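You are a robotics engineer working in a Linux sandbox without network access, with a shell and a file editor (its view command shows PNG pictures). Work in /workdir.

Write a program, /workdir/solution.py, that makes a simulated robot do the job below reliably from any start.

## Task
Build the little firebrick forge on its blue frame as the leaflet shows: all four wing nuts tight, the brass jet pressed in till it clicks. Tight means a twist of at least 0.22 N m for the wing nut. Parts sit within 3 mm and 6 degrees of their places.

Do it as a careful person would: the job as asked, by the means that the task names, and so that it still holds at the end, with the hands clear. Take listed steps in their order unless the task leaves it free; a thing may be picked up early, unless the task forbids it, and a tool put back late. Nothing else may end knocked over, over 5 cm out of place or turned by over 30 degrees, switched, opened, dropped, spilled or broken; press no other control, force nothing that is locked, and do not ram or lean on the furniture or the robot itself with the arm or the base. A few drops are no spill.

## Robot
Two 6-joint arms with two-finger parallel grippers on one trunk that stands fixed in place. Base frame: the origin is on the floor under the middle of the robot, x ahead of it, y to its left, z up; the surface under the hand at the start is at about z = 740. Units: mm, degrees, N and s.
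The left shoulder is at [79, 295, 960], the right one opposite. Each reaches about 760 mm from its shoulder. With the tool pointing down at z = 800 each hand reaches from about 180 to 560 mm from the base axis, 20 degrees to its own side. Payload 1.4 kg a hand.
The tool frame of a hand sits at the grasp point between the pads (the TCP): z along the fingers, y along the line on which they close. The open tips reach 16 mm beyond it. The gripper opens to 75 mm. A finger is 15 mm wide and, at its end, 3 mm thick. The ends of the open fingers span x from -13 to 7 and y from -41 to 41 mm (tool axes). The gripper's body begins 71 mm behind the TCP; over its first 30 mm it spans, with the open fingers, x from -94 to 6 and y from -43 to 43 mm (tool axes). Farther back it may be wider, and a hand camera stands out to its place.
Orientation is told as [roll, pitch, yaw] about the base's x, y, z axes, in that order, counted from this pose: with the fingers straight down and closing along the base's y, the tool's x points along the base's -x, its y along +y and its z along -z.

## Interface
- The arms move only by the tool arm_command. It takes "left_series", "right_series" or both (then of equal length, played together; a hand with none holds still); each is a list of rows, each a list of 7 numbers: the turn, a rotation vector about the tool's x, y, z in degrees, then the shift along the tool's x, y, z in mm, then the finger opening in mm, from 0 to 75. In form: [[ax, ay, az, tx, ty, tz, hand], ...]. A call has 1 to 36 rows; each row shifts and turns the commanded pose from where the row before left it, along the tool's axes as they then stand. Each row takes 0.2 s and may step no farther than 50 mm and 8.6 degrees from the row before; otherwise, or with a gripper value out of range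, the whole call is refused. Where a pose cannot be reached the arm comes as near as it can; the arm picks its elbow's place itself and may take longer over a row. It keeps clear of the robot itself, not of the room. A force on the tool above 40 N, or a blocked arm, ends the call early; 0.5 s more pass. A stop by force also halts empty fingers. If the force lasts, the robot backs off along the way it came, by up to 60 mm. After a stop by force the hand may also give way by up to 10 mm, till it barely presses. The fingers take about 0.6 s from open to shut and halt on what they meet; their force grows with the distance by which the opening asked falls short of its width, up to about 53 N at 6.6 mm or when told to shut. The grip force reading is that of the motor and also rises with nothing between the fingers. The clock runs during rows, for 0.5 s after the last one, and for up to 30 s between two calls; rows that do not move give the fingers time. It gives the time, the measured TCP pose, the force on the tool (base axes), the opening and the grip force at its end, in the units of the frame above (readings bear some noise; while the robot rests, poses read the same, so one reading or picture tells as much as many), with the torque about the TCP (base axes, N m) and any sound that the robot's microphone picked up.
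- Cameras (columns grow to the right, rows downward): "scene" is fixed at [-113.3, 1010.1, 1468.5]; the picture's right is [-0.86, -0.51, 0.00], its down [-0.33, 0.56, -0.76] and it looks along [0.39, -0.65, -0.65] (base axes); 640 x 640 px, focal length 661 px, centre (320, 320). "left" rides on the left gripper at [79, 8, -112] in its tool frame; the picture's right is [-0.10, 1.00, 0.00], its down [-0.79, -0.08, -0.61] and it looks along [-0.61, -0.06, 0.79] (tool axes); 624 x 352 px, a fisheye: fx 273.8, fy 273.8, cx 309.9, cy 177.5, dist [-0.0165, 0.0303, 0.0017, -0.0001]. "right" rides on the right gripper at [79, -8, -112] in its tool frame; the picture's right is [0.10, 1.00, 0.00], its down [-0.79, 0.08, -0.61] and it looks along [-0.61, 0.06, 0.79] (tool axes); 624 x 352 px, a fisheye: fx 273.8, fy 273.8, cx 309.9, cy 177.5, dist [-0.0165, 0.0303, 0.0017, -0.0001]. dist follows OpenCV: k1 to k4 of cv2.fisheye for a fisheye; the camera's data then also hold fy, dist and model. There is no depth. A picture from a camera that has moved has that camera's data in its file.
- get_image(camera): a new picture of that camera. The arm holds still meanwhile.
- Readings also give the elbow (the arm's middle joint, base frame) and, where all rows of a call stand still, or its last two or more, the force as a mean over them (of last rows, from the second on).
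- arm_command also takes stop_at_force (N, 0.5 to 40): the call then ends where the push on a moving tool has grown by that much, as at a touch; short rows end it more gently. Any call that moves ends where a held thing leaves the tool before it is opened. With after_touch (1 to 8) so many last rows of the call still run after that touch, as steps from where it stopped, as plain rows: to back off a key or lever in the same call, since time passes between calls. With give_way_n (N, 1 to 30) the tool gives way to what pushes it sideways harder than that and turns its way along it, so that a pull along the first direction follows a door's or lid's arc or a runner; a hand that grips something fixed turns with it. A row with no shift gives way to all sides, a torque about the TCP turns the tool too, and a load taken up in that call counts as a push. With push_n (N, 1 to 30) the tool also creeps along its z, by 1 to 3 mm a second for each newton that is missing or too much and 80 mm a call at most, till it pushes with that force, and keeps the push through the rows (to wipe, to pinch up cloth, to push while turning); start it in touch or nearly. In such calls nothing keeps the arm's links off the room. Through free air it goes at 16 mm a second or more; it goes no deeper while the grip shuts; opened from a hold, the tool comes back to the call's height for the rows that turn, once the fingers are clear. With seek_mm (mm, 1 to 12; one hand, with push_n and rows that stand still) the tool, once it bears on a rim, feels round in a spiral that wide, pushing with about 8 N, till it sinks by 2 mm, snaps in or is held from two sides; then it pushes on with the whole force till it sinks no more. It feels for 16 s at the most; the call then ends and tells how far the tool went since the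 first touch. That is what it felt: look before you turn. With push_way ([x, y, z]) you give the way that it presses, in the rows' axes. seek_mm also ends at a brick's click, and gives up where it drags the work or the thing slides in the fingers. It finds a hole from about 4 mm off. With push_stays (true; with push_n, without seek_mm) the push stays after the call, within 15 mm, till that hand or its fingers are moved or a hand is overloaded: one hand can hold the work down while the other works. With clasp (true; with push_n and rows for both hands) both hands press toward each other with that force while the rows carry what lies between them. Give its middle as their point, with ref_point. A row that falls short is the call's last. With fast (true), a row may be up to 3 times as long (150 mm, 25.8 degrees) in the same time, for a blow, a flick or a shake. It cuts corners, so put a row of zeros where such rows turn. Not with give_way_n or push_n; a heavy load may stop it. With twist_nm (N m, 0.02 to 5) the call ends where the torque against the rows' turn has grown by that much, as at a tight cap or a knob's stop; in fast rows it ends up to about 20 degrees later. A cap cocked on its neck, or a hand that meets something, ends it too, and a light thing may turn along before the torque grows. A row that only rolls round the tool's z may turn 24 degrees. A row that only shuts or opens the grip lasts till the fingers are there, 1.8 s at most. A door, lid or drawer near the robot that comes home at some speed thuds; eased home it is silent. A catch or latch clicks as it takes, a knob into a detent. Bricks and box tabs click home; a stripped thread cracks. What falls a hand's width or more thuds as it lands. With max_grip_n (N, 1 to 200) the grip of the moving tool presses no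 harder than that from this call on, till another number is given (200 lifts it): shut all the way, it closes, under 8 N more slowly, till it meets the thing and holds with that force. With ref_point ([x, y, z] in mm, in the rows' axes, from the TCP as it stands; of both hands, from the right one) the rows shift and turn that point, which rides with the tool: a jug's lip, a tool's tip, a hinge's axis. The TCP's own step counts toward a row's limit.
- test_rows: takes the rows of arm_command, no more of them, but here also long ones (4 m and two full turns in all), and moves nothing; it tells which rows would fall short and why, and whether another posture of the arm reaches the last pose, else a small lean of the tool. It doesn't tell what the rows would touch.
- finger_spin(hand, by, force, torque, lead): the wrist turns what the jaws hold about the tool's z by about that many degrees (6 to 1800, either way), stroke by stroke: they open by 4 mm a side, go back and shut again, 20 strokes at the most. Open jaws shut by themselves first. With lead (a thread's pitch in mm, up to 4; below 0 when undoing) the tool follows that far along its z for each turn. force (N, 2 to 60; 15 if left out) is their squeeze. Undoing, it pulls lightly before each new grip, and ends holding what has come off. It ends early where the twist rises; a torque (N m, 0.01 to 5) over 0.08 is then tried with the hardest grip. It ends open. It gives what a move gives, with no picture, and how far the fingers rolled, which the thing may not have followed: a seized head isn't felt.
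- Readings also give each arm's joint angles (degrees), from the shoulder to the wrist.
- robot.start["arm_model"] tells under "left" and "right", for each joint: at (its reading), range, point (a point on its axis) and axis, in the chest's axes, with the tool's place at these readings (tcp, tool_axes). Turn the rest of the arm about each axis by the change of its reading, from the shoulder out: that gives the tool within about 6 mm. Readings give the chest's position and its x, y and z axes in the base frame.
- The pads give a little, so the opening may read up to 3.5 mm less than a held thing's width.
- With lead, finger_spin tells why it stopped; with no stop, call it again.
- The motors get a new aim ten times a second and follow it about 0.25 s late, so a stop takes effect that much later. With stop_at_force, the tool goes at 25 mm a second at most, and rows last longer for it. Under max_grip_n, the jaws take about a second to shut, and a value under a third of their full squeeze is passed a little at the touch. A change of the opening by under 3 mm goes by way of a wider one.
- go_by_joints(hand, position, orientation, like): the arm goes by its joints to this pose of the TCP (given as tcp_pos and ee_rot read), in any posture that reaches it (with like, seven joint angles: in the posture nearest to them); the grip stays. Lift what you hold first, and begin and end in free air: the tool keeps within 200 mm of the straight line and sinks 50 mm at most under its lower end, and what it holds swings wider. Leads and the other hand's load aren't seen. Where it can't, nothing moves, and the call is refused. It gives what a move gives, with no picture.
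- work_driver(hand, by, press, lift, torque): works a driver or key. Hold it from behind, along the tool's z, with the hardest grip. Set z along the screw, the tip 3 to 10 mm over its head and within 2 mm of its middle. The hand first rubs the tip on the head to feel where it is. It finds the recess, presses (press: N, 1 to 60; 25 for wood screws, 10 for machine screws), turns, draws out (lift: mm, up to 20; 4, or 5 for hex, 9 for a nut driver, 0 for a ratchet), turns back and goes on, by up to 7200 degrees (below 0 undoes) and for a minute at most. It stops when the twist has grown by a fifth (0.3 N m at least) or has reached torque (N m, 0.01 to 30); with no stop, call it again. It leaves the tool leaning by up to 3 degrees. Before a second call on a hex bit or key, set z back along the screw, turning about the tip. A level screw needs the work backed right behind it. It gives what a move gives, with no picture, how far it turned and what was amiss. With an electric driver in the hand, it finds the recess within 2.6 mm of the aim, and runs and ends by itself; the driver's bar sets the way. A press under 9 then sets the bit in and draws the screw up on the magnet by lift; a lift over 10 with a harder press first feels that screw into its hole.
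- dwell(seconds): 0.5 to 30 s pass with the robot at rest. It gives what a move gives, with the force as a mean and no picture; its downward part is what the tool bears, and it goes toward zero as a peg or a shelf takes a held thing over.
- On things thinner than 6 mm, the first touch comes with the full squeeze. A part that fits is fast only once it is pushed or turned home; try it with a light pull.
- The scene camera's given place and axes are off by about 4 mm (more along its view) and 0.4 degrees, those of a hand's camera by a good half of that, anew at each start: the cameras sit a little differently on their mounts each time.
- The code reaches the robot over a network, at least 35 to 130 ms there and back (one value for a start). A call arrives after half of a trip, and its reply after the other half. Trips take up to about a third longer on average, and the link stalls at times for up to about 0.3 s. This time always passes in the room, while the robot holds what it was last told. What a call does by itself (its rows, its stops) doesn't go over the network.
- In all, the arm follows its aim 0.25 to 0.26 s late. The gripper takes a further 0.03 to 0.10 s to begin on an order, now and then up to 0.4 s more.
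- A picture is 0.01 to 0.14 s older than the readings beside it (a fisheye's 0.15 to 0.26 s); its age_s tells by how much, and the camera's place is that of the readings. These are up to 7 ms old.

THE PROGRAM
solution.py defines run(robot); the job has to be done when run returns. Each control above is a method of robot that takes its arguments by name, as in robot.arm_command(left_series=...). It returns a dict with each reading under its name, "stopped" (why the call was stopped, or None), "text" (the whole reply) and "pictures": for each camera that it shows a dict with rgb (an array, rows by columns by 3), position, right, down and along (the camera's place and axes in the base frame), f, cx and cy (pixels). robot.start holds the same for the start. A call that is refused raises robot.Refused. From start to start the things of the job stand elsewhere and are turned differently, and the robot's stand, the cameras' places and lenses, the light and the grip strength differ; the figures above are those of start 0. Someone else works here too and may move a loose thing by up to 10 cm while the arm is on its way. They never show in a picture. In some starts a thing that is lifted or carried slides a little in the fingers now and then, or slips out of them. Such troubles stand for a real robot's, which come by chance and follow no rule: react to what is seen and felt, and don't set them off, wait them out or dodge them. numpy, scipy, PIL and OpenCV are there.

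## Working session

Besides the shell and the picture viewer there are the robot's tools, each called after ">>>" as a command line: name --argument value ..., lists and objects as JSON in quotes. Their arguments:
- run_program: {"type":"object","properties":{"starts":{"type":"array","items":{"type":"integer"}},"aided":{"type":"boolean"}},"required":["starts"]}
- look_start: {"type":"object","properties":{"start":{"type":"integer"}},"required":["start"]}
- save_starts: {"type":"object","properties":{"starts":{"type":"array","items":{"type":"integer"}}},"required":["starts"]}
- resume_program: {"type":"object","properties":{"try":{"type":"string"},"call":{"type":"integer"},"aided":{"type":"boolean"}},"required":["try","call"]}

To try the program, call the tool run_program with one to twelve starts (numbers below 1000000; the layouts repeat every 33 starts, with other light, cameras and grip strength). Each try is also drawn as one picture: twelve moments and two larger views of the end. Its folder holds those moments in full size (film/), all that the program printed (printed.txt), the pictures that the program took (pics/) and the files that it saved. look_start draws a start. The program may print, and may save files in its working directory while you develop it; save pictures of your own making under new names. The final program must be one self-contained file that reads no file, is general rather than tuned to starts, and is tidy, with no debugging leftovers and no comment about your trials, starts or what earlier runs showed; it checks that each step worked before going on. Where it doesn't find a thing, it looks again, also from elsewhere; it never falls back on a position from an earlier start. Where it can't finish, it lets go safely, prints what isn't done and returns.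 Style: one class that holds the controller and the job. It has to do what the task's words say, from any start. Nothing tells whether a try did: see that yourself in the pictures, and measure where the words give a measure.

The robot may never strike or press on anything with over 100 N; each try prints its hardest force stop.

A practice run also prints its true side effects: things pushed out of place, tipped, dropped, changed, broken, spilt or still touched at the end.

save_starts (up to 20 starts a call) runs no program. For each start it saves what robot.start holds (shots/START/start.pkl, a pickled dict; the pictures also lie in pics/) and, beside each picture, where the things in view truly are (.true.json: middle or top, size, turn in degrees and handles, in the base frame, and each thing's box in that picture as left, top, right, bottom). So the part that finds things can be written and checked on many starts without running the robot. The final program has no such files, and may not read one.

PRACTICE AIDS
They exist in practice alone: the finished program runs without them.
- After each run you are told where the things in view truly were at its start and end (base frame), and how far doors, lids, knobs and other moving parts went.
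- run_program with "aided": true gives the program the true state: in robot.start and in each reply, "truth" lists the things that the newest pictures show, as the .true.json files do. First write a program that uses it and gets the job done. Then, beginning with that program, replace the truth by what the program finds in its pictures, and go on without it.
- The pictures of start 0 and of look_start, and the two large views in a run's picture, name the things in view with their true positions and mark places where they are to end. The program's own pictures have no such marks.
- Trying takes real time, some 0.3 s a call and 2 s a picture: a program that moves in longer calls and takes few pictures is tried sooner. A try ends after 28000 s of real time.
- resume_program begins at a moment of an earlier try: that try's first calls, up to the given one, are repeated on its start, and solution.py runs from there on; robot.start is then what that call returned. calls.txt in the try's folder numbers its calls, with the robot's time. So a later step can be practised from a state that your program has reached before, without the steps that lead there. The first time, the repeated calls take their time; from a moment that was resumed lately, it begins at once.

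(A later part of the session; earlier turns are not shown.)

```bash
cd /workdir && cat src/f_find.py src/g_move.py
```

```text
    # ------------------------------------------------------------ finding

    def of_kind(self, *kinds):
        return [thing for thing in self.things if thing.kind in kinds]

    def remember(self):
        return (self.covariance.copy(), [arm.errors.copy() for arm in self.arms],
                {thing: thing.pose for thing in self.things})

    def recall(self, memory):
        covariance, errors, poses = memory
        self.covariance, self.things = covariance.copy(), list(poses)
        for thing in poses:
            thing.pose = poses[thing]
        for arm, kept in zip(self.arms, errors):
            arm.errors = kept.copy()
            self.refresh(arm)

    def revisit(self, views):
        """Goes through earlier views, with the arms in the filter as they stood for each."""
        now = Record(reply=self.reply, aims=[arm.aim for arm in self.arms])
        for view in [*views, now]:
            for arm, aim in zip(self.arms, view.aims):
                arm.aim = aim
            self.take_readings(view.reply)
            if view is not now:
                yield view
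                self.place_view(view)

    def sight_all(self, view, moved=None, doubt=None):
        """Fits everything in the view, the largest first, and last a thing that may have moved."""
        def smallness(thing):
            return norm(self.where(thing)[:3, 3] - view.camera[:3, 3]) / SHAPES[thing.kind].radius

        log = []
        for thing in sorted(self.things, key=lambda thing: (thing is moved, smallness(thing))):
            held = thing.parent in self.arms
            if held and thing.parent is not view.arm:
                continue
            fit = self.sight(view, thing, doubt if thing is moved else SLIP / 50 if held else None)
            if fit and not fit.good and fit.count > 40:
                fit = self.sight(view, thing, SLIP if held else SHOVE, .6)
                log.append('~')
            thing.fit = fit
            if fit and (fit.good or fit.count > 25):
                thing.misses = 0 if fit.good or fit.filled > .6 else thing.misses + 1
                if thing is moved or held or not fit.good or thing.kind == 'frame':
                    log.append('%s%s %d %.2f %.2f' % (thing.kind, '' if fit.good else '!', fit.count, fit.met, fit.filled))
        self.trace('  see', *log)
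        return bool(moved and moved.fit and moved.fit.good)

    def put_as_seen(self, view, thing, pose):
        """Takes a thing to be about where it shows in the view, wherever that truly is."""
        self.put(thing, pose, spread(60, .05, .03, 250 / SHAPES[thing.kind].radius + 2))
        camera, G = self.camera(view.arm)
        M = inverse(camera) @ pose
        ray = unit(inverse(M)[:3, 3])
        self.learn(self.gain(thing) - adjoint(inverse(M)) @ G,
                   np.pad(np.eye(3) - np.outer(ray, ray), (0, 3))
                   / (2 + SHAPES[thing.kind].radius / 40) ** 2, np.zeros(6))

    def confirm(self, thing, poses, views, belief=0.):
        """Tries the thing at each of the poses and keeps the one that the views bear out best."""
        before, best, enough = self.remember(), None, .5
        middle = apply(poses[0], SHAPES[thing.kind].centre)
        views = sorted((view for view in views if in_picture(
            view.lens, project(view.lens, apply(inverse(view.camera), middle)))),
            key=lambda view: norm(view.camera[:3, 3] - middle))[:7]
        for pose in poses:
            fits = []
            for view in self.revisit(views):
                if not fits:
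                    self.put_as_seen(view, thing, pose)
                fits.append(self.sight(view, thing))
            met = ((sum(fit.met * fit.count for fit in fits if fit and fit.good) + 30 * belief)
                   / (sum(fit.count for fit in fits if fit) + 30))
            self.trace('confirm', thing.kind, pose[:2, 3], '%.2f' % met)
            if met > enough:
                best, enough = self.remember(), met
            self.recall(before)
        self.recall(best or before)
        return enough if best else 0

    def mask(self, views, but=None):
        for view in views:
            view.free = uncovered(view, [(form, T, grow + 3)
                                         for form, T, grow in self.blockers(view, but)])

    def candidates(self, kind, views, points, stance):
        """Poses at which a thing of this kind seems to be, the likeliest first."""
        form = SHAPES[kind]
        score, yaws = match(views, form, stance, points)
        score[self.table_margin(points) < 8] = 0

        def rule_out(form, pose, margin):
            level = points + (apply(pose, form.middles[0])[2] - TABLE_Z) * EZ
            score[distance(form.solids[:1], apply(inverse(pose), level)) < margin] = 0

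        for thing in self.things:
            rule_out(SHAPES[thing.kind], self.where(thing), 5)
        while score.max() > .22:
            k = np.unravel_index(score.argmax(), score.shape)
            pose = shift(*points[k]) @ turn('z', yaws[k]) @ stance
            self.trace('candidate', kind, pose[:2, 3], yaws[k], '%.2f' % score.max())
            yield pose, score.max()
            rule_out(form, pose, 18)

    def whole_table(self):
        return grid((self.table.front - 30, self.table.back),
                    (self.table.right, self.table.left + 30))

    def find_frame(self):
        """Finds the frame with each arm in turn, which takes the worst errors out of both."""
        frame = self.frame = self.add_thing('frame', np.eye(4), 0 * PICTURE_NOISE)
        points, blue = grid((150, 850), (-400, 500)), list(COLOURS).index('blue')
        for arm in self.arms:
            views = sorted((view for view in self.views if view.arm is arm),
                           key=lambda view: -(CHANCES[blue, view.tones] > .97).sum())
            self.mask(views, frame)
            before, tries = self.remember(), []
            for count, wrist in itertools.product((1, 3), (0, 1.2, -1.2, 2.2, -2.2)):
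                self.recall(before)
                arm.errors += wrist * ERROR_CAUSES[:, 3]
                placed = list(self.revisit(views[:5]))
                score, yaws = match(placed[:count], SHAPES['frame'], np.eye(4), points)
                k = np.unravel_index(score.argmax(), score.shape)
                poses = shift(*points[k]) @ turn('z', yaws[k] + np.arange(0, 360, 90))
                tries.append((self.confirm(frame, poses, placed), self.remember()))
                if tries[-1][0] > .74:
                    break
            met, best = max(tries, key=lambda found: found[0])
            if not met:
                self.things.remove(frame)
                return False
            self.recall(best)
        for view in self.revisit(self.views):
            self.sight(view, frame)
        return True

    def find_table(self):
        """Finds the table's front edge, and its right end, where a wall stands."""
        points = grid((100, 650), (-850, 400))[::-1, ::-1]
        self.mask(self.views)
        wood = chart(self.views, 0, points)
        xs, ys = points[:, 0, 0], points[0, :, 1]
        front = end_of_wood(xs[xs < 450], np.percentile(wood[xs < 450][:, ys > -450], 75, 1))
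        right = end_of_wood(ys[ys < -300], np.percentile(wood[xs > front][:, ys < -300], 75, 0))
        self.table = Record(front=front, back=front + TABLE_DEPTH,
                            right=right, left=right + TABLE_LENGTH)

    def find_leaflet(self):
        """Finds the sloping board by its rim, which is pale on its inner side only."""
        form, pale = SHAPES['leaflet'], list(COLOURS).index('pale')
        rim = form.edges[::16, :3]
        inward = 12 * unit(np.cross(form.edges[::16, 3:6], 1.7 * EX - EZ))
        x, y, yaw = np.mgrid[480:self.table.back - 150:12, -100:650:12, -10:11:5].reshape(3, -1)
        poses = shift(x, y, TABLE_Z) @ turn('z', yaw)
        score = (chart(self.views, pale, apply(poses, rim + inward))
                 - .7 * chart(self.views, pale, apply(poses, rim - inward))).mean(1)
        leaflet = self.add_thing('leaflet', poses[score.argmax()], spread(15, .05, .03, 4))
        self.confirm(leaflet, poses[np.argsort(-score)[:3]], self.views)

    def is_bored(self, pose, views):
        spots = apply(pose, grid((-9, 10), (-9, 10)) * (1, 1, 0) + 32 * EZ)
        shades = []
        for view in views:
            local = apply(inverse(view.camera), np.vstack(
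                [spots + along * pose[:3, 0] for along in (0, -35, 35)]))
            pixels = project(view.lens, local)
            hole, *beside = sample(view.rgb, pixels).reshape(3, -1).mean(1)
            if sample(view.free, pixels / 4).min() > .5:
                shades.append(hole / np.mean(beside))
        return bool(shades and np.median(shades) < .85)

    def find(self, kind, views, points):
        """Looks in the views for the things of a kind whose places are not known."""
        kinds = ('flat', 'bored') if kind in ('flat', 'bored') else (kind,)
        missing = sum(COUNTS[k] for k in kinds) - len(self.of_kind(*kinds))
        if not missing:
            return
        self.mask(views)
        form = SHAPES[kind]
        stance = shift(*-form.centre[:2], 14 * (kind == 'pipe'))
        for pose, score in itertools.islice(self.candidates(kind, views, points, stance),
                                            missing + 4):
            name = kinds[len(kinds) > 1 and self.is_bored(pose, views)]
            if len(self.of_kind(name)) == COUNTS[name]:
                continue
            thing = self.add_thing(name, pose, 0 * PICTURE_NOISE)
            if not self.confirm(thing, [pose], views, 1.25 * score):
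                self.things.remove(thing)
            if len(self.of_kind(*kinds)) == sum(COUNTS[k] for k in kinds):
                break

    def trace(self, *words):
        pass

    def checkpoint(self, name):
        pass

    # ------------------------------------------------------------ planning ways

    def posture(self, arm, tools):
        """The joint readings at which the tool truly has these poses, and their spare range."""
        q, spare = backward(arm.base, inverse(self.foot(arm)) @ tools)
        q = q - arm.errors[OFFSET]
        return q, np.minimum(spare, np.minimum(q - JOINT_LOW, JOINT_HIGH - q).min(-1) + 2)

    def tool_at(self, arm, q):
        return self.foot(arm) @ forward(arm.base, q + arm.errors[OFFSET])

    def obstacles(self, arm, but=(), partner=True):
        table = self.table
        room = [(TRUNK, np.eye(4)), (SLAB, shift(z=TABLE_Z)),
                (SLAB, shift(y=table.right + 8) @ turn('x', -90)),
                (SLAB, shift(table.back) @ turn('y', -90))]
        return (room + partner * self.arm_bodies(self.other(arm))
                + [(SHAPES[t.kind], self.where(t)) for t in self.things
                   if t is not arm.held and t not in but])

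    def clearance(self, arm, tools, opening, obstacles, load=None, far=15.):
        """For each tool pose, how far the arm and its load (shape, pose in hand) keep off."""
        links = link_poses(arm.base, backward(arm.base, tools)[0])[1:4]
        palm, *fingers = self.hand_bodies(tools, opening)
        bodies = ([(*finger, 0) for finger in fingers] + [(*palm, 3), (CAMERA_ARM, tools, 2)]
                  + [(*link, 5) for link in zip(ARM_LINKS[1:], links[1:])])
        if load:
            bodies.append((load[0], tools @ load[1], 0))
        least = np.full(len(tools), far)
        for form, poses, extra in bodies:
            middles = apply(poses, form.centre[None])[:, 0]
            for other, pose in obstacles:
                near = (least > -8) & (norm(middles - apply(pose, other.centre))
                                       < form.radius + other.radius + far)
                if near.any():
                    least[near] = np.minimum(
                        least[near], gaps(form, poses[near], other, pose, far + extra) - extra)
        return least

    def route(self, arm, goal, partner=True):
        """Postures that lead to the goal pose with nothing in the way, or None."""
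        obstacles = self.obstacles(arm, partner=partner)
        load = arm.held and (SHAPES[arm.held.kind], arm.held.pose)

        def room(q):
            return self.clearance(arm, self.tool_at(arm, q), arm.opening, obstacles, load, 20.)

        ends = np.array([arm.tool, goal])
        nodes = self.posture(arm, ends)[0]
        tight = room(nodes)
        stops = [tool_pose(arm.base, q[0], reach, z, tilt, q[5]) for q in nodes for reach, z, tilt
                 in ((420, 930, 10), (270, 990, 0), (430, 1040, 25), (330, 1110, 30))]
        for (end, q), up in itertools.product(zip(ends, nodes), (30, 65, 105, 145, 190)):
            pivot = shift(*end[:3, 3]) @ turn('z', q[0])
            raised = shift(z=up) @ pivot @ turn('y', np.arange(0, -50, -7)) @ inverse(pivot) @ end
            stops.append(raised[(self.posture(arm, raised)[1] > 1).argmax()])
        q, spare = self.posture(arm, np.array(stops))
        nodes = np.vstack([nodes, q[(spare > 0) & (room(q) > min(tight.min() - 2, 4))]])
        lengths = np.abs((nodes[:, None] - nodes) * (1.3, 1.5, 1.2, .5, 1, 1)).max(2) + 12
        costs, checked = lengths.copy(), set()
        while True:
            way = cheapest_way(costs)
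            if way is None:
                return None
            legs = set(zip(way, way[1:])) - checked
            if not legs:
                return nodes[way]
            i, j = max(legs, key=lambda leg: (leg[1] == 1, leg[0] == 0))
            q = np.linspace(nodes[i], nodes[j], int(lengths[i, j] / 3))
            free, off = room(q), np.abs(q[:, None] - nodes[:2]).max(2)
            liked, needed = (np.minimum((tight - 2 + off * slope).min(1), most)
                             for slope, most in ((.5, 16), (.05, 4)))
            costs[i, j] += np.inf if any(free < needed) else max(0, *(liked - free)) ** 2
            checked.add((i, j))

    # ------------------------------------------------------------ moving

    def order(self, arm, q):
        """The joint angles to command for a posture, allowing for the weight that bends the arm."""
        load = self.load_torques(arm, q)
        return (q - load / STIFFNESS
                - arm.errors[GIVE] * (own_weight_torques(arm.base, q) + load))

    def play(self, orders, **options):
        """Sends rows of joint angles for one arm or both. Tells whether they ran to their end."""
        present = {arm: backward(arm.base, arm.aim)[0] for arm in orders}
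        lead = max(len(line(arm.aim, forward(arm.base, orders[arm][0]), 25.)) for arm in orders)
        orders = {arm: [*np.linspace(present[arm], rows[0], lead + 1)[1:-1], *rows]
                  for arm, rows in orders.items()}
        count = max(len(rows) for rows in orders.values())
        for part in np.array_split(np.arange(count), -(-count // 36)):
            series = {}
            for arm, rows in orders.items():
                poses = [arm.aim, *forward(arm.base, np.take(rows, part, 0, mode='clip'))]
                steps = [step_between(A, B) for A, B in zip(poses, poses[1:])]
                series[arm.hand + '_series'] = [
                    np.r_[step[3:] / DEG, step[:3], arm.grip].round(5).tolist() for step in steps]
                arm.aim = poses[-1]
            reply = self.robot.arm_command(**series, **options)
            if reply['stopped'] or 'push_n' in options:
                self.trace('stop', reply['stopped'])
                for arm in orders:
                    arm.aim = self.read_pose(reply, arm)
            self.take_readings(reply)
            if reply['stopped']:
                return False
        return True

    def rows(self, arm, path, pace, least=2, start=None):
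        """Rows that lead from the present command, or from start, through these postures."""
        orders = np.array([self.order(arm, q) for q in path])
        if start is None:
            start = backward(arm.base, arm.aim)[0]
        return eased(orders + np.linspace(start - orders[0], 0, len(path)), pace, least)

    def rows_along(self, arm, way, pace):
        rows = [None]
        for a, b in zip(way, way[1:]):
            rows += list(self.rows(arm, np.linspace(a, b, 16), pace, start=rows[-1]))
        return rows[1:]

    def travel(self, goals):
        """Takes one arm or both through free air to their goal poses."""
        ways = {arm: self.route(arm, goal, len(goals) == 1) for arm, goal in goals.items()}
        if any(way is None for way in ways.values()):
            raise Setback('no free way')
        if not self.play({arm: self.rows_along(arm, way, 45) for arm, way in ways.items()}):
            raise Setback(self.reply['stopped'])
        for arm in goals:
            if (np.abs(self.strain(arm)) > FRICTION + .8).any():
                self.trace('  excess', self.strain(arm))

    def reach(self, arm, goal):
        """Takes a hand to the goal, with the other one out of the way."""
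        idle = self.other(arm)
        home = tool_pose(idle.base, 12 + 24 * idle.side, 225, 990)
        if norm(idle.tool[:3, 3] - home[:3, 3]) > 30:
            self.travel({idle: home})
        self.travel({arm: goal})

    def straight_rows(self, arm, goal, pace=14., least=2, start=None):
        """Rows for a straight move, each joint led by as much as its friction holds it back."""
        start = arm.tool if start is None else start
        path, spare = self.posture(arm, np.array([start, *line(start, goal)]))
        if spare[-1] < min(spare[0] - .5, -2):
            raise Setback('the place is out of reach')
        orders = np.array([self.order(arm, q) for q in path])
        return eased(orders, pace, least) + .9 * np.clip(path[-1] - path[0], -FRICTION, FRICTION)

    def glide(self, arm, goal, pace=14.):
        return self.play({arm: self.straight_rows(arm, goal, pace)})

    def settle(self, arm, goal, within, point=FINGERTIP, height=1.3, twist=1.5):
        """Corrects the command till a point of the tool is where it is at the goal pose.

        The last bit is left to the wrist, whose joints move in the smallest jerks.
        """
        for count in range(7):
            miss = apply(goal, point) - apply(arm.tool, point)
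            spin = (arm.tool[:3, :3] @ step_between(arm.tool, goal)[3:])[2] / DEG
            loose = 1 + count / 6
            if max(norm(miss[:2]) / within, abs(miss[2]) / height, abs(spin) / twist) < loose:
                break
            if abs(miss[2]) > height * loose or norm(miss[:2]) > 3:
                change = .8 * np.diff(self.posture(arm, np.array([arm.tool, goal]))[0], axis=0)[0]
            else:
                level = shift(*apply(arm.tool, point))
                J = adjoint(inverse(level) @ arm.tool) @ jacobian(arm.base, arm.q)
                J = J[[0, 1, 5], 3:] * [[1 / within], [1 / within], [1 / DEG / twist]]
                change = np.r_[0, 0, 0, 1.1 * np.linalg.solve(
                    J.T @ J + .2 * np.eye(3), J.T @ np.r_[miss[:2] / within, spin / twist])]
            strain = self.strain(arm)
            lead = .7 * np.clip(2 * change, -FRICTION, FRICTION)
            wanted = change + np.where((lead - strain) * change > .05, lead, strain)
            change = np.clip(wanted, -.6 - 1.5 * FRICTION, .6 + 1.5 * FRICTION) - strain
            if np.abs(change).max() < .02:
                break
            self.play({arm: [arm.q + arm.lag + change]})
        self.trace('  settle', count, miss, spin)

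    def grip(self, arm, opening, **options):
        arm.grip = float(np.clip(opening, 0, 75))
        self.play({arm: [arm.q + arm.lag]}, **options)

    def look(self, arm):
        """Takes a picture with a hand's camera."""
        picture = self.robot.get_image(camera=arm.hand)['pictures'][arm.hand]
        self.views = self.views[-23:] + [self.make_view(arm, picture)]
        return self.views[-1]

    def observe(self, arm, moved=None, doubt=SHOVE):
        return self.sight_all(self.look(arm), moved, doubt)

    def survey(self):
        """Looks over the table with both hands and finds everything on it."""
        for pair in SURVEY:
            self.travel({arm: tool_pose(arm.base, bearing, reach, 990, tilt, roll)
                         for arm, (bearing, reach, tilt, roll) in zip(self.arms, pair)})
            for arm in self.arms:
                self.sight_fingers(self.look(arm))
        if not self.find_frame():
            raise Setback('the frame is not to be seen')
        self.find_table()
        self.find_leaflet()
        for kind in SHAPES:
            self.find(kind, self.views, self.whole_table())
            if kind == 'bar':
                for view in self.revisit(self.views):
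                    self.sight_all(view)
```

```bash
cd /workdir && cat src/h_plan.py src/i_handle.py src/j_job.py
```

```text
    # ------------------------------------------------------------ choosing holds

    def merits(self, arm, tools, way, opening, obstacles, least=1.5, leeway=1.):
        """How good each tool pose is to come down to by this way; -inf if it won't do."""
        stack = way[:, None] @ tools
        q, spare = self.posture(arm, stack)
        spare, room = spare.min(0), np.full(len(tools), 9.)
        for poses in stack:
            live = (spare > leeway) & (room > least)
            if live.any():
                room[live] = np.minimum(room[live], self.clearance(arm, poses[live], opening,
                                                                   obstacles, far=9.))
        merit = (room + .3 * np.minimum(spare, 12)
                 - (q[0, :, 4] / 35) ** 2 - (q[0, :, 5] / 110) ** 2)
        return np.where((spare > leeway) & (room > least), merit, -np.inf)

    def options(self, arm, kind, pose, way, slack, but=(), wanted=True, more=()):
        """For each hold of a part at this pose, the merit and the tool pose of the best heading."""
        hold = HOLDS[kind]
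        tools = (pose @ hold.headings)[:, None] @ hold.poses
        wanted = np.broadcast_to(wanted, tools.shape[:2])
        merit = np.full(tools.shape[:2], -np.inf)
        merit[wanted] = self.merits(arm, tools[wanted], way, hold.width + slack,
                                    [*self.obstacles(arm, but, partner=False), *more])
        return merit.max(0), tools[merit.argmax(0), np.arange(len(hold.poses))]

    def pickups(self, arm, thing, wanted=True, but=(), more=()):
        return self.options(arm, thing.kind, self.where(thing), HOLDS[thing.kind].way, 14,
                            [thing, *but], wanted, more)

    def askew(self, arm, thing, but=()):
        """Like pickups, for a far brick that the closing fingers have to turn their way."""
        hold, form, pose = HOLDS[thing.kind], SHAPES[thing.kind], self.where(thing)
        tips = apply(hold.poses, FINGERTIP[None])[:, 0]
        obstacles = self.obstacles(arm, [thing, *but], partner=False)
        angles = np.tile([10, 20, 28, 35, 42, -10, -20, -28, -35, -42], 2)[:, None]
        turned = (pose @ turn('z', np.repeat([0, 180], 10)[:, None]) @ shift(*tips.T)
                  @ turn('z', angles) @ shift(*-tips.T))
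        tools = turned @ hold.poses
        merit = self.merits(arm, tools.reshape(-1, 4, 4), hold.way, 75, obstacles + [(form, pose)])
        live = np.flatnonzero(merit > -np.inf)
        for other in obstacles[2:]:
            merit[live[gaps(form, turned.reshape(-1, 4, 4)[live], *other, 3.) < 2]] -= 50
        merit = merit.reshape(len(angles), -1) - np.abs(angles) / 5
        return merit.max(0), tools[merit.argmax(0), np.arange(len(tips))]

    def free_spots(self, thing, arms, reserved):
        """Free poses on the table for a thing, those that suit these arms best first."""
        form = SHAPES[thing.kind]
        x, y, yaw = np.mgrid[self.table.front + 30:640:25, -520:600:25,
                             0:form.period or 1:30].reshape(3, -1)
        poses = shift(x, y, TABLE_Z) @ turn('z', yaw)
        cost = norm(poses[:, :2, 3] - self.where(thing)[:2, 3]) / 250
        for arm in arms:
            out = poses[:, :2, 3] - arm.base[:2]
            radial = np.abs((unit(out) * poses[:, :2, 0]).sum(1))
            cost += ((norm(out) - 350) / 90) ** 2 - radial * bool(form.period)
        cost[self.table_margin(apply(poses, form.hull[:8])).min(1) < 15] = np.inf
        cost[y < self.table.right + 100] = np.inf
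        others = [(SHAPES[t.kind], self.where(t)) for t in self.things if t is not thing]
        for other, pose in others + reserved:
            live = np.flatnonzero(cost < 12)
            room = gaps(form, poses[live], other, pose, 70.)
            cost[live] += np.where(room < 20, np.inf, (70 - room) / 70 * other.high[2] / 80)
        while cost.min() < 12:
            best = cost.argmin()
            yield poses[best]
            cost[np.hypot(x - x[best], y - y[best]) + np.abs(yaw - yaw[best]) < 45] = np.inf

    def choose_site(self):
        """Where to build so that both hands reach: the pose, and the things that are in the way."""
        start = self.where(self.frame)
        yaw = heading(start) - np.clip(wrap(heading(start), 90), -26, 26)
        farthest = 400 + 25 * np.sin(yaw * DEG) ** 2
        x, y = np.mgrid[max(self.table.front + 100, 350):farthest + 21:10, -40:81:10].reshape(2, -1)
        sites = shift(x, y, TABLE_Z) @ turn('z', yaw)
        cost = (norm(sites[:, :2, 3] - start[:2, 3]) / 300 + (y / 60) ** 4
                + (np.maximum(x - farthest + 20, 0) / 35) ** 2)
        sweeps = np.array([[start @ motion(step_between(start, site) * part)
                            for part in np.linspace(.15, 1, 7)] for site in sites])
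        blocked = {}
        for thing in self.things:
            if thing is not self.frame:
                room = gaps(FORGE, sweeps.reshape(-1, 4, 4), SHAPES[thing.kind],
                            self.where(thing), 40.).reshape(len(sites), -1)
                blocked[thing] = room.min(1) < 9
                fixed = thing.kind in ('rest', 'pipe', 'leaflet')
                cost += blocked[thing] * (100 if fixed else 1) + fixed * (40 - room[:, -1]) / 20
        best = cost.argmin()
        return sweeps[best], [thing for thing in blocked if blocked[thing][best]]

    def stud_holds(self, site):
        """For each hand a tool pose, in the frame's axes, on one of two opposite studs."""
        hold, start, found = HOLDS['stud'], self.where(self.frame), {}
        for arm, stud in itertools.product(self.arms, STUDS):
            tools = ((shift(*stud) @ hold.headings)[:, None] @ hold.poses).reshape(-1, 4, 4)
            merit = np.tile(hold.merits, len(hold.headings))
            for pose in (start, site):
                obstacles = self.obstacles(arm, [self.frame], False) + [(SHAPES['frame'], pose)]
                merit = merit + self.merits(arm, pose @ tools, hold.way, 36, obstacles)
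            found[arm, stud] = merit.max(), tools[merit.argmax()]
        pairs = [{arm: found[arm, (arm.side * x, arm.side * y)] for arm in self.arms}
                 for x, y in STUDS if apply(site, np.array([x, y, 0]))[1] > site[1, 3]]
        best = max(pairs, key=lambda pair: sum(merit for merit, _ in pair.values()))
        if min(merit for merit, _ in best.values()) == -np.inf:
            raise Setback('the frame is out of reach')
        return {arm: tool for arm, (_, tool) in best.items()}

    # ------------------------------------------------------------ picking up and putting down

    def check_grip(self, arm):
        thing = arm.held
        if arm.opening < HOLDS[thing.kind].width - 5:
            arm.held, arm.burden = None, 0.
            self.attach(thing, None)
            thing.misses = 9
            raise Setback(f'the {thing.kind} is not in the hand')

    def pick(self, arm, thing, tool, opening):
        """Takes a thing, with the hand at the tool pose, and lifts it."""
        hold = HOLDS[thing.kind]
        grasp = inverse(self.where(thing)) @ tool
        self.trace('PICK', thing.kind, arm.hand, tool[:3, 3], 'tilt %.0f' % (180 - lean(tool)), apply(grasp, FINGERTIP), self.posture(arm, tool)[0])
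        arm.grip = arm.opening = min(opening, 75)
        self.reach(arm, shift(z=hold.rise) @ tool)
        if not self.observe(arm, thing) or norm((self.where(thing) @ grasp - tool)[:3, 3]) > 10:
            thing.misses += 2
            raise Setback(f'the {thing.kind} is not where it was')
        self.settle(arm, shift(z=hold.rise - 4) @ self.where(thing) @ grasp, 2.5, height=6, twist=3)
        self.glide(arm, shift(z=1) @ self.where(thing) @ grasp)
        if SHAPES[thing.kind].radius < 50 or thing.kind == 'bar':
            self.observe(arm, thing, SHOVE / 9)
        self.settle(arm, self.where(thing) @ grasp, 1 + SHAPES[thing.kind].radius / 50)
        self.grip(arm, 0)
        self.attach(thing, arm)
        self.square_up(thing)
        arm.held = thing
        self.trace('  grip', arm.opening)
        self.check_grip(arm)
        self.glide(arm, shift(z=hold.rise) @ arm.tool)
        self.inspect(arm, SLIP / 4)

    def square_up(self, thing):
        """Allows for the closing fingers having centred a thing and turned it their way."""
        pose, pad = thing.pose, shift(*FINGERTIP)
        spin = np.cross(pose[:3, 2], pose[:3, 2] * (1, 0, 1))
        if thing.kind != 'nut' and SHAPES[thing.kind].period:
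            spin = np.arcsin(np.cross(pose[:3, 1], EY)) * np.sign(pose[1, 1])
        pose = pad @ motion(np.r_[0, 0, 0, spin]) @ inverse(pad) @ pose
        thing.pose = shift(y=-apply(pose, SHAPES[thing.kind].centre)[1]) @ pose

    def inspect(self, arm, doubt=SLIP / 16):
        """Checks that the hand still holds its thing, and sees how."""
        self.check_grip(arm)
        before = arm.held.pose
        seen = self.observe(arm, arm.held, doubt)
        d = step_between(before, arm.held.pose)
        self.trace('  inhand', d[:3], d[3:] / DEG)
        return seen

    def aligned(self, thing, target):
        """The target pose, turned as the thing's symmetry allows to be nearest to the thing."""
        yaw = heading(inverse(target) @ self.where(thing))
        if thing.kind == 'nut' or not SHAPES[thing.kind].period:
            return target @ turn('z', yaw)
        return target @ turn('z', yaw - wrap(yaw, 180))

    def misfit(self, thing, target):
        """How far a thing is off the target, in mm and degrees, in the target's axes."""
        goal = self.aligned(thing, target)
        step = step_between(goal, self.where(thing)).reshape(2, 3) @ (inverse(target) @ goal)[:3, :3].T
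        return step[0], step[1] / DEG

    def tool_for(self, arm, target, up=0.):
        return shift(z=up) @ self.aligned(arm.held, target) @ inverse(arm.held.pose)

    def bring(self, arm, target, way):
        """Carries the held thing to the top of a way that leads down to the target."""
        hold = HOLDS[arm.held.kind]
        headings = HOLDS['stud'].headings if arm.held.kind == 'nut' else hold.headings
        tools = target @ headings @ inverse(arm.held.pose)
        merit = self.merits(arm, tools, way, hold.width + 4, self.obstacles(arm, (), False), -1.5, -1)
        if merit.max() == -np.inf:
            raise Setback(f'the {arm.held.kind} sits badly in the hand')
        self.trace('BRING', target[:3, 3], merit.max(), self.posture(arm, tools[merit.argmax()])[0])
        self.reach(arm, way[-1] @ tools[merit.argmax()])
        self.inspect(arm, SLIP / 4)

    def hover(self, arm, target, up, within, height=1.3):
        """Holds the thing that far above the target."""
        goal, form = self.tool_for(arm, target, up), SHAPES[arm.held.kind]
        if norm(step_between(arm.tool, goal) * (1, 1, 1, 100, 100, 100)) > 7:
            self.glide(arm, goal)
        self.settle(arm, goal, within, arm.held.pose[:3, 3], height, within / form.high[0] / DEG)

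    def sink(self, arm, target, heights, force):
        """Takes the thing to these heights above the target in turn, and presses it down."""
        poses = [arm.tool] + [self.tool_for(arm, target, up) for up in heights]
        rows = [row for start, goal in zip(poses, poses[1:])
                for row in self.straight_rows(arm, goal, 9., start=start)]
        foot = self.where(arm.held)[:3, 3]
        press = joint_torques(arm.base, arm.q, foot, -force * EZ) / STIFFNESS
        self.play({arm: [*rows, rows[-1] + press / 2, rows[-1] + press]})
        self.inspect(arm)

    def release(self, arm, slack, parent=None):
        """Lets the held thing go where it stands and draws the hand up."""
        thing, hold = arm.held, HOLDS[arm.held.kind]
        self.play({arm: [arm.q + arm.lag / 2, arm.q]})
        self.attach(thing, parent)
        arm.held = None
        self.grip(arm, arm.opening + slack)
        self.glide(arm, shift(z=hold.rise) @ arm.tool, 10.)
        return self.observe(arm, thing, spread(1.5, 1, 1.5, 1.5))

    def set_down(self, arm, spot):
        thing = arm.held
        self.bring(arm, spot, course(25 * EZ))
        self.hover(arm, spot, 4, 3, 2.5)
        self.sink(arm, spot, [-1.5], 1.5)
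        self.release(arm, 14)
        self.level(thing, TABLE_Z)

    def level(self, thing, z):
        """Takes in that a thing stands flat at this height, unless it is seen not to."""
        pose = self.where(thing)
        if lean(pose) < 5 and abs(pose[2, 3] - z) < 3:
            step = step_between(pose, shift(*pose[:2, 3], z) @ turn('z', heading(pose)))
            information = np.diag([0, 0, 25, 1e5, 1e5, 0])
            self.unsettle(thing, spread(.1, .3, .5, 0))
            self.learn(self.gain(thing), information, information @ step)

    def park(self, thing, wanted=None, sweep=()):
        """Moves a thing to a free spot, if it can; wanted tells each arm's holds to be allowed."""
        hold = HOLDS[thing.kind]
        reserved = [(FORGE, pose) for pose in (self.where(self.frame), *sweep)]
        wanted = wanted or dict.fromkeys(self.arms, hold.merits > -2)
        for search, opening in ((self.pickups, hold.width + 14), (self.askew, 75)):
            found = {arm: search(arm, thing) for arm in self.arms}
            for arm in sorted(self.arms, key=lambda arm: -(found[arm][0] + hold.merits).max()):
                merit, tools = found[arm]
                if merit.max() == -np.inf:
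                    continue
                taker = arm if wanted[arm].any() else self.other(arm)
                for spot in itertools.islice(self.free_spots(thing, {arm, taker}, reserved), 24):
                    total = merit + hold.merits + self.options(
                        arm, thing.kind, spot, hold.way, 14, [thing], merit > -np.inf)[0]
                    if total.max() > -np.inf and -np.inf < self.options(
                            taker, thing.kind, spot, hold.way, 20, [thing], wanted[taker],
                            reserved[-1:])[0].max():
                        self.trace('PARK', thing.kind, spot[:2, 3], total.max())
                        self.pick(arm, thing, tools[total.argmax()], opening)
                        self.set_down(arm, spot)
                        return True
        return False

    def loose(self, *kinds):
        """The parts, of these kinds or of all, that are not built in."""
        return [thing for thing in self.of_kind(*kinds or HOLDS) if thing not in self.built]

    def plan_fetch(self, kind, target, way, but=()):
        """The best merit, arm, part and tool pose for a place, and the holds that suit the place."""
        hold, plans, wanted = HOLDS[kind], [(-np.inf, None, None, None)], {}
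        for arm in self.arms:
            there = self.options(arm, kind, target, way, 4, but)[0] + hold.merits
            wanted[arm] = there > -np.inf
            for thing in self.loose(kind):
                merit, tools = self.pickups(arm, thing, wanted[arm], but)
                merit += there + self.whim * self.dice.normal(size=len(merit))
                plans.append((merit.max(), arm, thing, tools[merit.argmax()]))
        return *max(plans, key=lambda plan: plan[0]), wanted

    def make_way(self, kind, target, way, wanted):
        """Moves a part that cannot be fetched as it lies, or else a thing that hinders that."""
        parts = sorted(self.loose(kind), key=lambda thing: self.where(thing)[0, 3])
        if np.any([*wanted.values()]) and any(self.park(part, wanted) for part in parts):
            return True
        spots = np.array([target, *map(self.where, parts)])[:, :2, 3]
        others = sorted(self.loose(), key=lambda thing: norm(
            self.where(thing)[:2, 3] - spots).min() - SHAPES[thing.kind].radius / 2)
        for hindrances in [[other] for other in others[:6]] + [others[:3], others[:5]]:
            if (self.plan_fetch(kind, target, way, hindrances)[0] > -np.inf or any(
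                    self.askew(arm, part, hindrances)[0].max() > self.askew(arm, part)[0].max() + 99
                    for arm in self.arms for part in parts)):
                if any(self.park(other, sweep=[self.where(other), self.where(self.frame)])
                       for other in hindrances):
                    return True
        return False

    def fetch(self, kind, target, way):
        """Gets a loose part of this kind into a hand that can put it at the target."""
        for _ in range(5):
            merit, arm, thing, tool, wanted = self.plan_fetch(kind, target, way)
            self.trace('FETCH', kind, merit, [int(wanted[arm].sum()) for arm in self.arms])
            if merit > -np.inf:
                self.pick(arm, thing, tool, HOLDS[kind].width + 14)
                return arm
            if not self.make_way(kind, target, way, wanted):
                break
        raise Setback(f'no way to bring a {kind} to its place')

    # ------------------------------------------------------------ the job

    def cramped(self, site):
        """The parts that would be hard to get at once the forge stands at this site."""
        return [thing for thing in self.loose()
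                if norm(self.where(thing)[:2, 3] - site[:2, 3]) < 270
                and all(self.pickups(arm, thing, but=self.things, more=[(FORGE, site)])[0].max()
                        == -np.inf for arm in self.arms)]

    def prepare_site(self):
        """Clears a site that both hands reach, and takes the frame there."""
        sweep, in_the_way = self.choose_site()
        self.trace('SITE', sweep[-1][:2, 3], heading(sweep[-1]), [t.kind for t in in_the_way])
        off, spin = self.misfit(self.frame, sweep[-1])
        if norm(off) > 15 or abs(spin[2]) > 12:
            waiting = sorted({*in_the_way, *self.cramped(sweep[-1])},
                             key=lambda thing: (-SHAPES[thing.kind].high[2], thing.slots[0]))
            for _ in range(2):
                waiting = [thing for thing in waiting if not self.park(thing, sweep=sweep[::3])]
            if not set(waiting) & set(in_the_way):
                self.move_frame(sweep[-1])
        for thing in self.cramped(self.where(self.frame)):
            self.park(thing)

    def move_frame(self, site):
        """Carries the frame to the site by two opposite studs."""
        tools, rise = self.stud_holds(site), shift(z=HOLDS['stud'].rise)
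        self.checkpoint('frame')
        for arm, go in zip(self.arms, (self.reach, lambda arm, goal: self.travel({arm: goal}))):
            arm.grip = arm.opening = 36
            go(arm, rise @ self.where(self.frame) @ tools[arm])
            if not self.observe(arm, self.frame, SHOVE / 9):
                raise Setback('the frame is not where it was')
        self.carry(tools, self.where(self.frame), 0)
        for arm in self.arms:
            self.settle(arm, self.where(self.frame) @ tools[arm], 1.5, height=3, twist=3)
            arm.grip = 0
        self.play({arm: [arm.q + arm.lag] for arm in self.arms})
        self.trace('  grip', [arm.opening for arm in self.arms])
        goal = self.where(self.frame)
        if min(arm.opening for arm in self.arms) > 4:
            for goal, up, share in ((goal, 14, .5), (site, 14, .5), (site, -2, .4), (site, 0, 0)):
                self.carry(tools, shift(z=up) @ goal, share)
        for arm in self.arms:
            arm.grip = 36
        self.play({arm: [arm.q] * 3 for arm in self.arms})
        self.carry(tools, rise @ goal, 0)
        self.put(self.frame, goal, spread(5, .05, .03, 3))
        if not all([self.observe(arm, self.frame, None) for arm in self.arms]):
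            self.frame.misses = 9
            raise Setback('the frame did not get to its place')
        self.trace('  frame off', *self.misfit(self.frame, goal))

    def carry(self, tools, pose, share):
        """Moves both hands to their holds on the frame at this pose, bearing a share of it."""
        count = max(len(line(arm.tool, pose @ tools[arm], 12.)) for arm in self.arms) + 3
        for arm in self.arms:
            arm.burden = share * SHAPES['frame'].weight
        self.play({arm: self.straight_rows(arm, pose @ tools[arm], 30., count) for arm in self.arms})
        self.trace('  carry', *[(arm.tool - pose @ tools[arm])[:3, 3] for arm in self.arms], [arm.opening for arm in self.arms])

    def target(self, place, offset=(0, 0, 0)):
        """Where the part of a place is to be set down, shifted in the frame's axes."""
        return self.where(self.frame) @ shift(*offset) @ shift(y=place.gap) @ place.pose

    def seat(self, arm, place):
        """Lowers the held part onto its place, aiming anew for as long as it lands beside it."""
        trim, yaw, half = np.zeros(2), 0., SHAPES[place.kind].high[0]
        for attempt in range(24):
            probe = bool(place.depth) * .3 * attempt ** .5 * turn('z', 137.5 * attempt)[:2, 0]
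            target = self.target(place) @ shift(*(trim + probe)) @ turn('z', yaw)
            self.sink(arm, target, [place.depth + 6, place.depth - 3], 1.5)
            off, spin = self.misfit(arm.held, self.target(place))
            self.trace('  peck', trim + probe, '->', off, spin, self.strain(arm))
            trim = np.clip(trim - .6 * (off[:2] - probe), -6, 6)
            yaw = np.clip(yaw - .6 * spin[2], -2, 2)
            if 1.5 < off[2] < place.depth - 2:
                self.sink(arm, self.target(place), [-2], 3)
                off, spin = self.misfit(arm.held, self.target(place))
                self.trace('  sunk', off, spin, self.strain(arm))
            slack = np.array([1.2 + bool(place.depth), 2.5 if place.gap else 1.2]) + attempt / 12
            if (off[2] + half * abs(spin[1]) * DEG < 4.5 and all(np.abs(off[:2]) < slack)
                    and abs(spin[2]) * DEG * half < slack[0]):
                return
        raise Setback(f'the {place.kind} does not go into its place')

    def push_home(self, arm, place):
        """Pushes the last brick, and those in its way, home with the back of a finger."""
        hold, thing, side = HOLDS['push'], self.built[-1], np.sign(place.gap)
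        row = sorted(self.row(place), key=lambda brick: -side * brick.pose[1, 3])

        def still_to_go():
            return side * (thing.pose[1, 3] - place.pose[1, 3])

        inward = -side * self.where(self.frame)[:3, 1]
        back = -inward * (still_to_go() + 7)
        way = course(back, back + hold.rise * EZ)
        end = self.target(place, (0, side * 33 - place.gap, 0))
        plans = [(arm, *self.options(arm, 'push', end, way, 0, row)) for arm in (arm, self.other(arm))]
        arm, merit, tools = max(plans, key=lambda plan: (plan[1] + hold.merits).max() + 4 * (plan[0] is arm))
        if merit.max() == -np.inf:
            raise Setback('no room to push the brick home')
        tool, arm.grip = tools[(merit + hold.merits).argmax()], 0
        self.reach(arm, way[-1] @ tool)
        self.observe(arm, thing, SHOVE / 9)
        self.glide(arm, shift(*back) @ tool)
        self.settle(arm, shift(*back) @ tool, 2.5, height=2, twist=1)
        rows, force = self.straight_rows(arm, shift(*-inward) @ tool, 6.), 0.
        per_newton = joint_torques(arm.base, arm.q, tool[:3, 3], inward) / STIFFNESS
        give = inward @ arm.tool[:3, :3] @ jacobian(arm.base, arm.q)[:3] @ per_newton
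        for _ in range(12):
            self.play({arm: rows + force * per_newton})
            reached = side * apply(inverse(self.where(self.frame)), arm.tool[:3, 3])[1] + 22
            for brick in row:
                reached = min(reached - 55, side * brick.pose[1, 3])
                self.unsettle(brick, SHOVE / 9)
                brick.pose = shift(y=side * reached - brick.pose[1, 3]) @ brick.pose
            self.observe(arm, thing, None)
            self.trace('  pushed', force, give, thing.pose[:3, 3], heading(thing.pose), (arm.tool - tool)[:3, 3])
            force, rows = force + (still_to_go() + .2) / give, rows[-1:]
            if still_to_go() < .8 or force > 3 * len(row):
                break
        self.glide(arm, shift(*-8 * inward) @ tool, 6.)
        self.glide(arm, shift(z=hold.rise) @ arm.tool)
        self.observe(arm, thing, SHOVE / 9)
        self.trace('  row', *[brick.pose[:3, 3] for brick in row])

    def row(self, place):
        """The bricks that lie in the layer of a place, the farthest from it first."""
        return sorted((brick for brick in self.built if abs(brick.pose[2, 3] - place.pose[2, 3]) < 5),
                      key=lambda brick: -abs(brick.pose[1, 3] - place.pose[1, 3]))

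    def fit(self, place):
        last_of_row = place.gap and place not in PLACES[:2]
        if place.gap and self.row(place):
            beside = self.row(place)[-1].pose[1, 3] + np.sign(place.gap) * 55 - place.pose[1, 3]
            place = Record(**{**vars(place), 'gap': place.gap + beside})
        way = course(*place.entry @ self.where(self.frame)[:3, :3].T)
        arm = self.fetch(place.kind, self.target(place), way)
        thing = arm.held
        self.bring(arm, self.target(place), way)
        self.checkpoint('held ' + place.kind)
        for corner in place.entry[::-1] if len(place.entry) > 1 else ():
            self.hover(arm, self.target(place, corner), 0, 2.5, 4)
        self.seat(arm, place)
        self.release(arm, 4.5, self.frame)
        self.level(thing, TABLE_Z + place.pose[2, 3])
        self.built.append(thing)
        if last_of_row:
            self.push_home(arm, place)
        self.trace('DONE', place.kind, *self.misfit(thing, self.where(self.frame) @ place.pose))
```

```bash
cd /workdir && cat dev/harness.py dev/mk.py dev/x_a.py dev/sim.py dev/sims.sh dev/lg.sh dev/ov.py dev/ed.py dev/lib.py
```

```text
# ================= development harness
import pickle, time, traceback, sys
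np.set_printoptions(precision=1, suppress=True, linewidth=200)
class Wrap:
    def __init__(s, robot, n=0):
        s.r, s.n, s.start, s.Refused, s.t = robot, n, robot.start, robot.Refused, 0
        s.log = open('log.txt', 'w'); s.truth = {}
    def __getattr__(s, name):
        def call(**kw):
            s.n += 1
            r = getattr(s.r, name)(**kw)
            s.t = r.get('time', s.t)
            if r.get('truth'): s.truth = r['truth']
            extra = {k: v for k, v in r.items() if not k.startswith(('left', 'right', 'chest', 'time', 'text', 'truth', 'pictures', 'taken', 'stopped')) and v}
            if extra: print(f'[{s.n} {s.t:.0f}]', name, extra, file=s.log, flush=True)
            return r
        return call
class Pk(pickle.Pickler):
    def persistent_id(s, o):
        if o is Record: return 'R'
        for k, f in enumerate(FORMS):
            if o is f: return k
class Un(pickle.Unpickler):
    def persistent_load(s, k): return Record if k == 'R' else FORMS[k]
FORMS = [PALM, CAMERA_ARM, *FINGERS.values(), *ARM_LINKS]
KIND = {'forge frame':'frame','flat firebrick':'flat','bored firebrick':'bored','long firebrick':'long','short firebrick':'short','clamp bar':'bar','burner nozzle':'nozzle','burner pipe':'pipe','air bell':'bell','wing nut':'nut','burner rest':'rest'}
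class Dev(ForgeBuilder):
    def trace(s, *w):
        print(f'[{s.robot.n} {s.robot.t:.0f}]', *['%.2f' % x if isinstance(x, float) else x for x in w], file=s.robot.log, flush=True)
    def checkpoint(s, name):
        s.trace('CHECKPOINT', name)
        d = {k: v for k, v in s.__dict__.items() if k != 'robot'}
        if name != 'survey': d['views'] = []
        Pk(open(f'ck_{s.robot.n}.pkl', 'wb')).dump(d)
    def play(s, orders, **k):
        r = ForgeBuilder.play(s, orders, **k)
        with open('moves.pkl', 'ab') as f:
            for a in orders: pickle.dump((s.robot.n, a.hand, a.q, a.lag, s.load_torques(a, a.q), s.reply[a.hand + '_ft_force'], s.reply[a.hand + '_torque'], a.opening, a.held and a.held.kind, a.base, a.tool), f)
        return r
    def look(s, arm):
        v = ForgeBuilder.look(s, arm); v.n = s.robot.n
        return v
    def sight_all(s, view, *a, **k):
        r = ForgeBuilder.sight_all(s, view, *a, **k)
        s.place_view(view)
        with open('seen.pkl', 'ab') as f:
            pickle.dump((view.n, view.arm.hand, view.camera, view.arm.tool, view.arm.opening, [(t.kind, s.where(t)) for t in s.things], view.arm.q, view.arm.lag, view.arm.errors), f)
        return r
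def begin(robot, resume=None):
    if resume:
        import glob
        n = resume[1]; b = Dev.__new__(Dev); b.__dict__ = Un(open(f'/workdir/runs/{resume[0]}/ck_{n}.pkl', 'rb')).load(); b.robot = Wrap(robot, n)
        return b
    return Dev(Wrap(robot))
# usage: mk.py script.py  -> solution.py = src + harness + script
import sys,glob
s=''.join(open(f).read() for f in sorted(glob.glob('/workdir/src/*.py')))+open('/workdir/dev/harness.py').read()+open(sys.argv[1]).read()
compile(s,'solution.py','exec'); open('/workdir/solution.py','w').write(s)
def run(robot):
    b=begin(robot); b.survey(); b.checkpoint('survey')
    try:
        b.prepare_site()
        for p in PLACES[:11]:
            b.checkpoint(p.kind); b.fit(p)
        b.checkpoint('end')
    except Exception as e:
        traceback.print_exc(limit=-2,file=b.robot.log); b.robot.log.flush()
        print('setback',e,len(b.built))
# kinematic dry run of the planning: sim.py 'range(33)' [seed]
import sys; sys.path.insert(0,'/workdir/dev')
from lib import *
import json,traceback,collections
def layout(s):
    L=[]
    for f in glob.glob(f'/workdir/shots/{s}/**/*.true.json',recursive=True):
        d=json.load(open(f)); d=d if isinstance(d,list) else d['things']
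        for t in d:
            k=KIND.get(t['name'],'jet' if 'jet' in t['name'] else None)
            if k is None: continue
            T=truepose(t) if k!='jet' else shift(*t['centre'][:2],740)
            if not any(k==a and norm(T[:2,3]-B[:2,3])<5 for a,B in L): L.append((k,T))
    return L
class Sim(ForgeBuilder):
    def __init__(s,n,seed=0):
        st=pickle.load(open(f'/workdir/shots/{n}/start.pkl','rb')); ForgeBuilder.__init__(s,Record(start=st,Refused=KeyboardInterrupt))
        rng=np.random.default_rng(n+100*seed); s.log=[]; s.nrows=0
        for a in s.arms: a.errors=a.errors+ERROR_CAUSES@rng.normal(size=30); s.refresh(a)
        for k,T in layout(n): s.add_thing(k,T,spread(.4,.05,.03,.4))
        s.frame=s.of_kind('frame')[0]
        pts=np.vstack([apply(t.pose,SHAPES[t.kind].hull) for t in s.things])
        front=max(175,min(285,pts[:,0].min()-22)); right=min(-495,pts[:,1].min()-100)
        s.table=Record(front=front,back=front+710,right=right,left=right+1310)
        s.add_thing('leaflet',shift(pts[pts[:,1]>100,0].max()+35,330,740),spread(1,1,1,1))
        if not s.of_kind('rest'): p=s.of_kind('pipe')[0].pose; s.add_thing('rest',p@shift(30,0,-14),spread(1,1,1,1))
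        for k in COUNTS:
            while len(s.of_kind(k))<COUNTS[k]:
                T=shift(rng.uniform(front+40,pts[:,0].max()),rng.uniform(right+110,s.frame.pose[1,3]-110),740)@turn('z',rng.uniform(0,180))
                if min(gaps(SHAPES[k],T[None],SHAPES[t.kind],t.pose,50.)[0] for t in s.things)>30 and norm(T[:2,3]-(60,-300))<610: s.add_thing(k,T,spread(.4,.05,.03,.4))
    def trace(s,*w):
        s.log.append(' '.join('%.1f'%x if isinstance(x,float) else str(x) for x in w))
    def play(s,orders,**k):
        for a,rows in orders.items():
            if rows[-1] is a.q: rows=[a.q+a.lag]
            a.aim=forward(a.base,rows[-1]); q=np.array(rows[-1]); a.q=q+s.load_torques(a,q)/STIFFNESS; a.lag=q-a.q
            a.opening=max(a.grip,HOLDS[a.held.kind].width if a.held else 0); s.refresh(a)
        s.nrows+=max(len(r) for r in orders.values())+3
        return True
    def goto(s,a,T):
        q=s.order(a,s.posture(a,T)[0]); s.play({a:[q]})
    def settle(s,a,goal,*x,**k): s.goto(a,goal)
    def observe(s,*a,**k): return True
    def check_grip(s,a): a.opening=HOLDS[a.held.kind].width
    def sink(s,a,target,h,f): s.straight_rows(a,s.tool_for(a,target,h[-1])); s.goto(a,s.tool_for(a,target,0))
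    def seat(s,a,p): s.goto(a,s.tool_for(a,s.target(p)))
    def carry(s,*a):
        ForgeBuilder.carry(s,*a)
    def move_frame(s,site):
        p=s.play
        def play(o,**k):
            r=p(o,**k)
            for a in o: a.opening=max(a.opening,7)
            return r
        s.play=play
        try: ForgeBuilder.move_frame(s,site)
        finally: del s.play
if __name__=='__main__':
  for n in eval(sys.argv[1]):
    t0=time.time(); b=Sim(n,int(sys.argv[2]) if len(sys.argv)>2 else 0); msg='ok'
    try:
        b.prepare_site()
        for p in PLACES: b.fit(p)
    except Setback as e: msg=f'{e} @{[f.name for f in traceback.extract_tb(e.__traceback__)][1:]} '+[l for l in b.log if l[0]!=' '][-1][:70]
    print(n,b.frame.pose[:2,3].round(),round(heading(b.frame.pose)),len(b.built),msg,'parks',[l.split()[1] for l in b.log if l.startswith('PARK')],'%.0fs'%(time.time()-t0),flush=True)
    if os.environ.get('V'): print('\n'.join(l for l in b.log if l[0]!=' '))
cd /workdir; (timeout 560 python dev/sim.py "list($1)[::2]" $2 > tmp/o1.txt 2>&1 & timeout 560 python dev/sim.py "list($1)[1::2]" $2 > tmp/o2.txt 2>&1; wait); cat tmp/o1.txt tmp/o2.txt | sort -n | tr -d "'" | cut -c1-230
# lg.sh RUN [from-pattern] : condensed log
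grep -v -e candidate -e confirm -e ' see ' /workdir/runs/$1/log.txt | sed -n "/${2:-.}/,\$p" | sed -e 's/  */ /g; s/\[ /[/g; s/ \]/]/g; s/-0\. /0 /g; s/\. / /g; s/\.\]/]/g' | cut -c1-200
# ov.py RUN SCALE COLS call... : overlays of what the filter believed -> tmp/m.png ; CROP=x0,y0,x1,y1 (in the turned picture)
import sys; sys.path.insert(0,'/workdir/dev')
from lib import *
import json
def load(f):
    out=[]; h=open(f,'rb')
    while True:
        try: out.append(pickle.load(h))
        except EOFError: return out
def picfiles(run):
    calls=[int(l.split()[0].rstrip(':.')) for l in open(f'/workdir/runs/{run}/calls.txt') if 'get_image' in l]
    files=[f for f in sorted(glob.glob(f'/workdir/runs/{run}/pics/*.png')) if not os.path.basename(f).startswith('000')]
    return dict(zip(calls[::-1],files[::-1]))
def show(run,n,scale=2,raw=False):
    S=load(f'/workdir/runs/{run}/seen.pkl'); s=min(S[::-1],key=lambda s:abs(s[0]-n))
    n,hand,cam,tool,op,things=s[:6]; f=picfiles(run)[n]
    pic=json.load(open(f[:-4]+'.json')); pic['rgb']=cv2.imread(f)[:,:,::-1]
    b=ForgeBuilder.__new__(ForgeBuilder); b.things=[Record(kind=k,pose=T,parent=None) for k,T in things]
    v=Record(rgb=pic['rgb'],lens=make_lens(pic),camera=cam,robot=[(*x,1.) for x in b.hand_bodies(tool,op)])
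    im=cv2.resize(v.rgb[::-1,::-1,::-1],None,fx=scale,fy=scale,interpolation=cv2.INTER_CUBIC) if raw else overlay(b,v,scale)
    if os.environ.get('CROP'):
        x0,y0,x1,y1=[int(int(x)*scale) for x in os.environ['CROP'].split(',')]; im=im[y0:y1,x0:x1]
    return im,n
if __name__=='__main__':
    R=[show(sys.argv[1],abs(int(n)),int(sys.argv[2]),int(n)<0) for n in sys.argv[4:]]
    mont([r[0] for r in R],'/workdir/tmp/m.png',int(sys.argv[3]),1,[r[1] for r in R])
# tiny editing helper
def rep(f, a, b, n=1):
    f = '/workdir/src/' + f if '/' not in f else f
    s = open(f).read()
    assert s.count(a) == n, (f, s.count(a), a[:70])
    open(f, 'w').write(s.replace(a, b))
def between(f, a, z, b):
    f = '/workdir/src/' + f if '/' not in f else f
    s = open(f).read()
    assert s.count(a) == 1, (f, s.count(a), a[:70])
    i = s.index(a); j = s.index(z, i + 1) if z else len(s)
    open(f, 'w').write(s[:i] + b + s[j:])
import pickle,sys,glob,os,time
os.environ['OPENBLAS_NUM_THREADS']='1'
sys.path.insert(0,'/workdir/tmp')
from mont import mont
_src=''.join(open(f).read() for f in sorted(glob.glob('/workdir/src/*.py')))
if not os.path.exists('/workdir/tmp/forge.py') or open('/workdir/tmp/forge.py').read()!=_src: open('/workdir/tmp/forge.py','w').write(_src)
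from forge import *
np.set_printoptions(precision=2,suppress=True,linewidth=220)
KIND={'forge frame':'frame','flat firebrick':'flat','bored firebrick':'bored','long firebrick':'long','short firebrick':'short','clamp bar':'bar','burner nozzle':'nozzle','burner pipe':'pipe','air bell':'bell','wing nut':'nut','burner rest':'rest'}
def truepose(t):
    k=KIND[t['name']]; return shift(*t['centre'][:2],t['foot_top_z'][0])@turn('z',t['yaw']+90*(k=='long'))
def overlay(b,view,scale=2,things=None,crop=None):
    im=cv2.resize(view.rgb[:,:,::-1],None,fx=scale,fy=scale,interpolation=cv2.INTER_CUBIC)
    back=inverse(view.camera)
    L=[(SHAPES[t.kind],back@b.where(t),b.blockers(view,t)) for t in (things or b.things)]+[(f,back@T,[]) for f,T,g in view.robot[1:3]]
    for form,M,o in L:
        try: e=visible_edges(view.lens,form,M,o)
        except Exception as ex: continue
        for p,c in zip(((e.pixels+.5)*scale-.5).round().astype(int),e.crowded): im[p[1]:p[1]+1+scale//5,p[0]:p[0]+1+scale//5]=(255,255,0) if c else (0,255,0)
    if crop is not None:
        u=project(view.lens,apply(back,np.array(crop[0],float))); r=int(crop[1]*scale)
        im=cv2.getRectSubPix(im,(2*r,2*r),tuple(float(x) for x in np.round(u*scale)+.5))
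    return im[::-1,::-1].copy()
```

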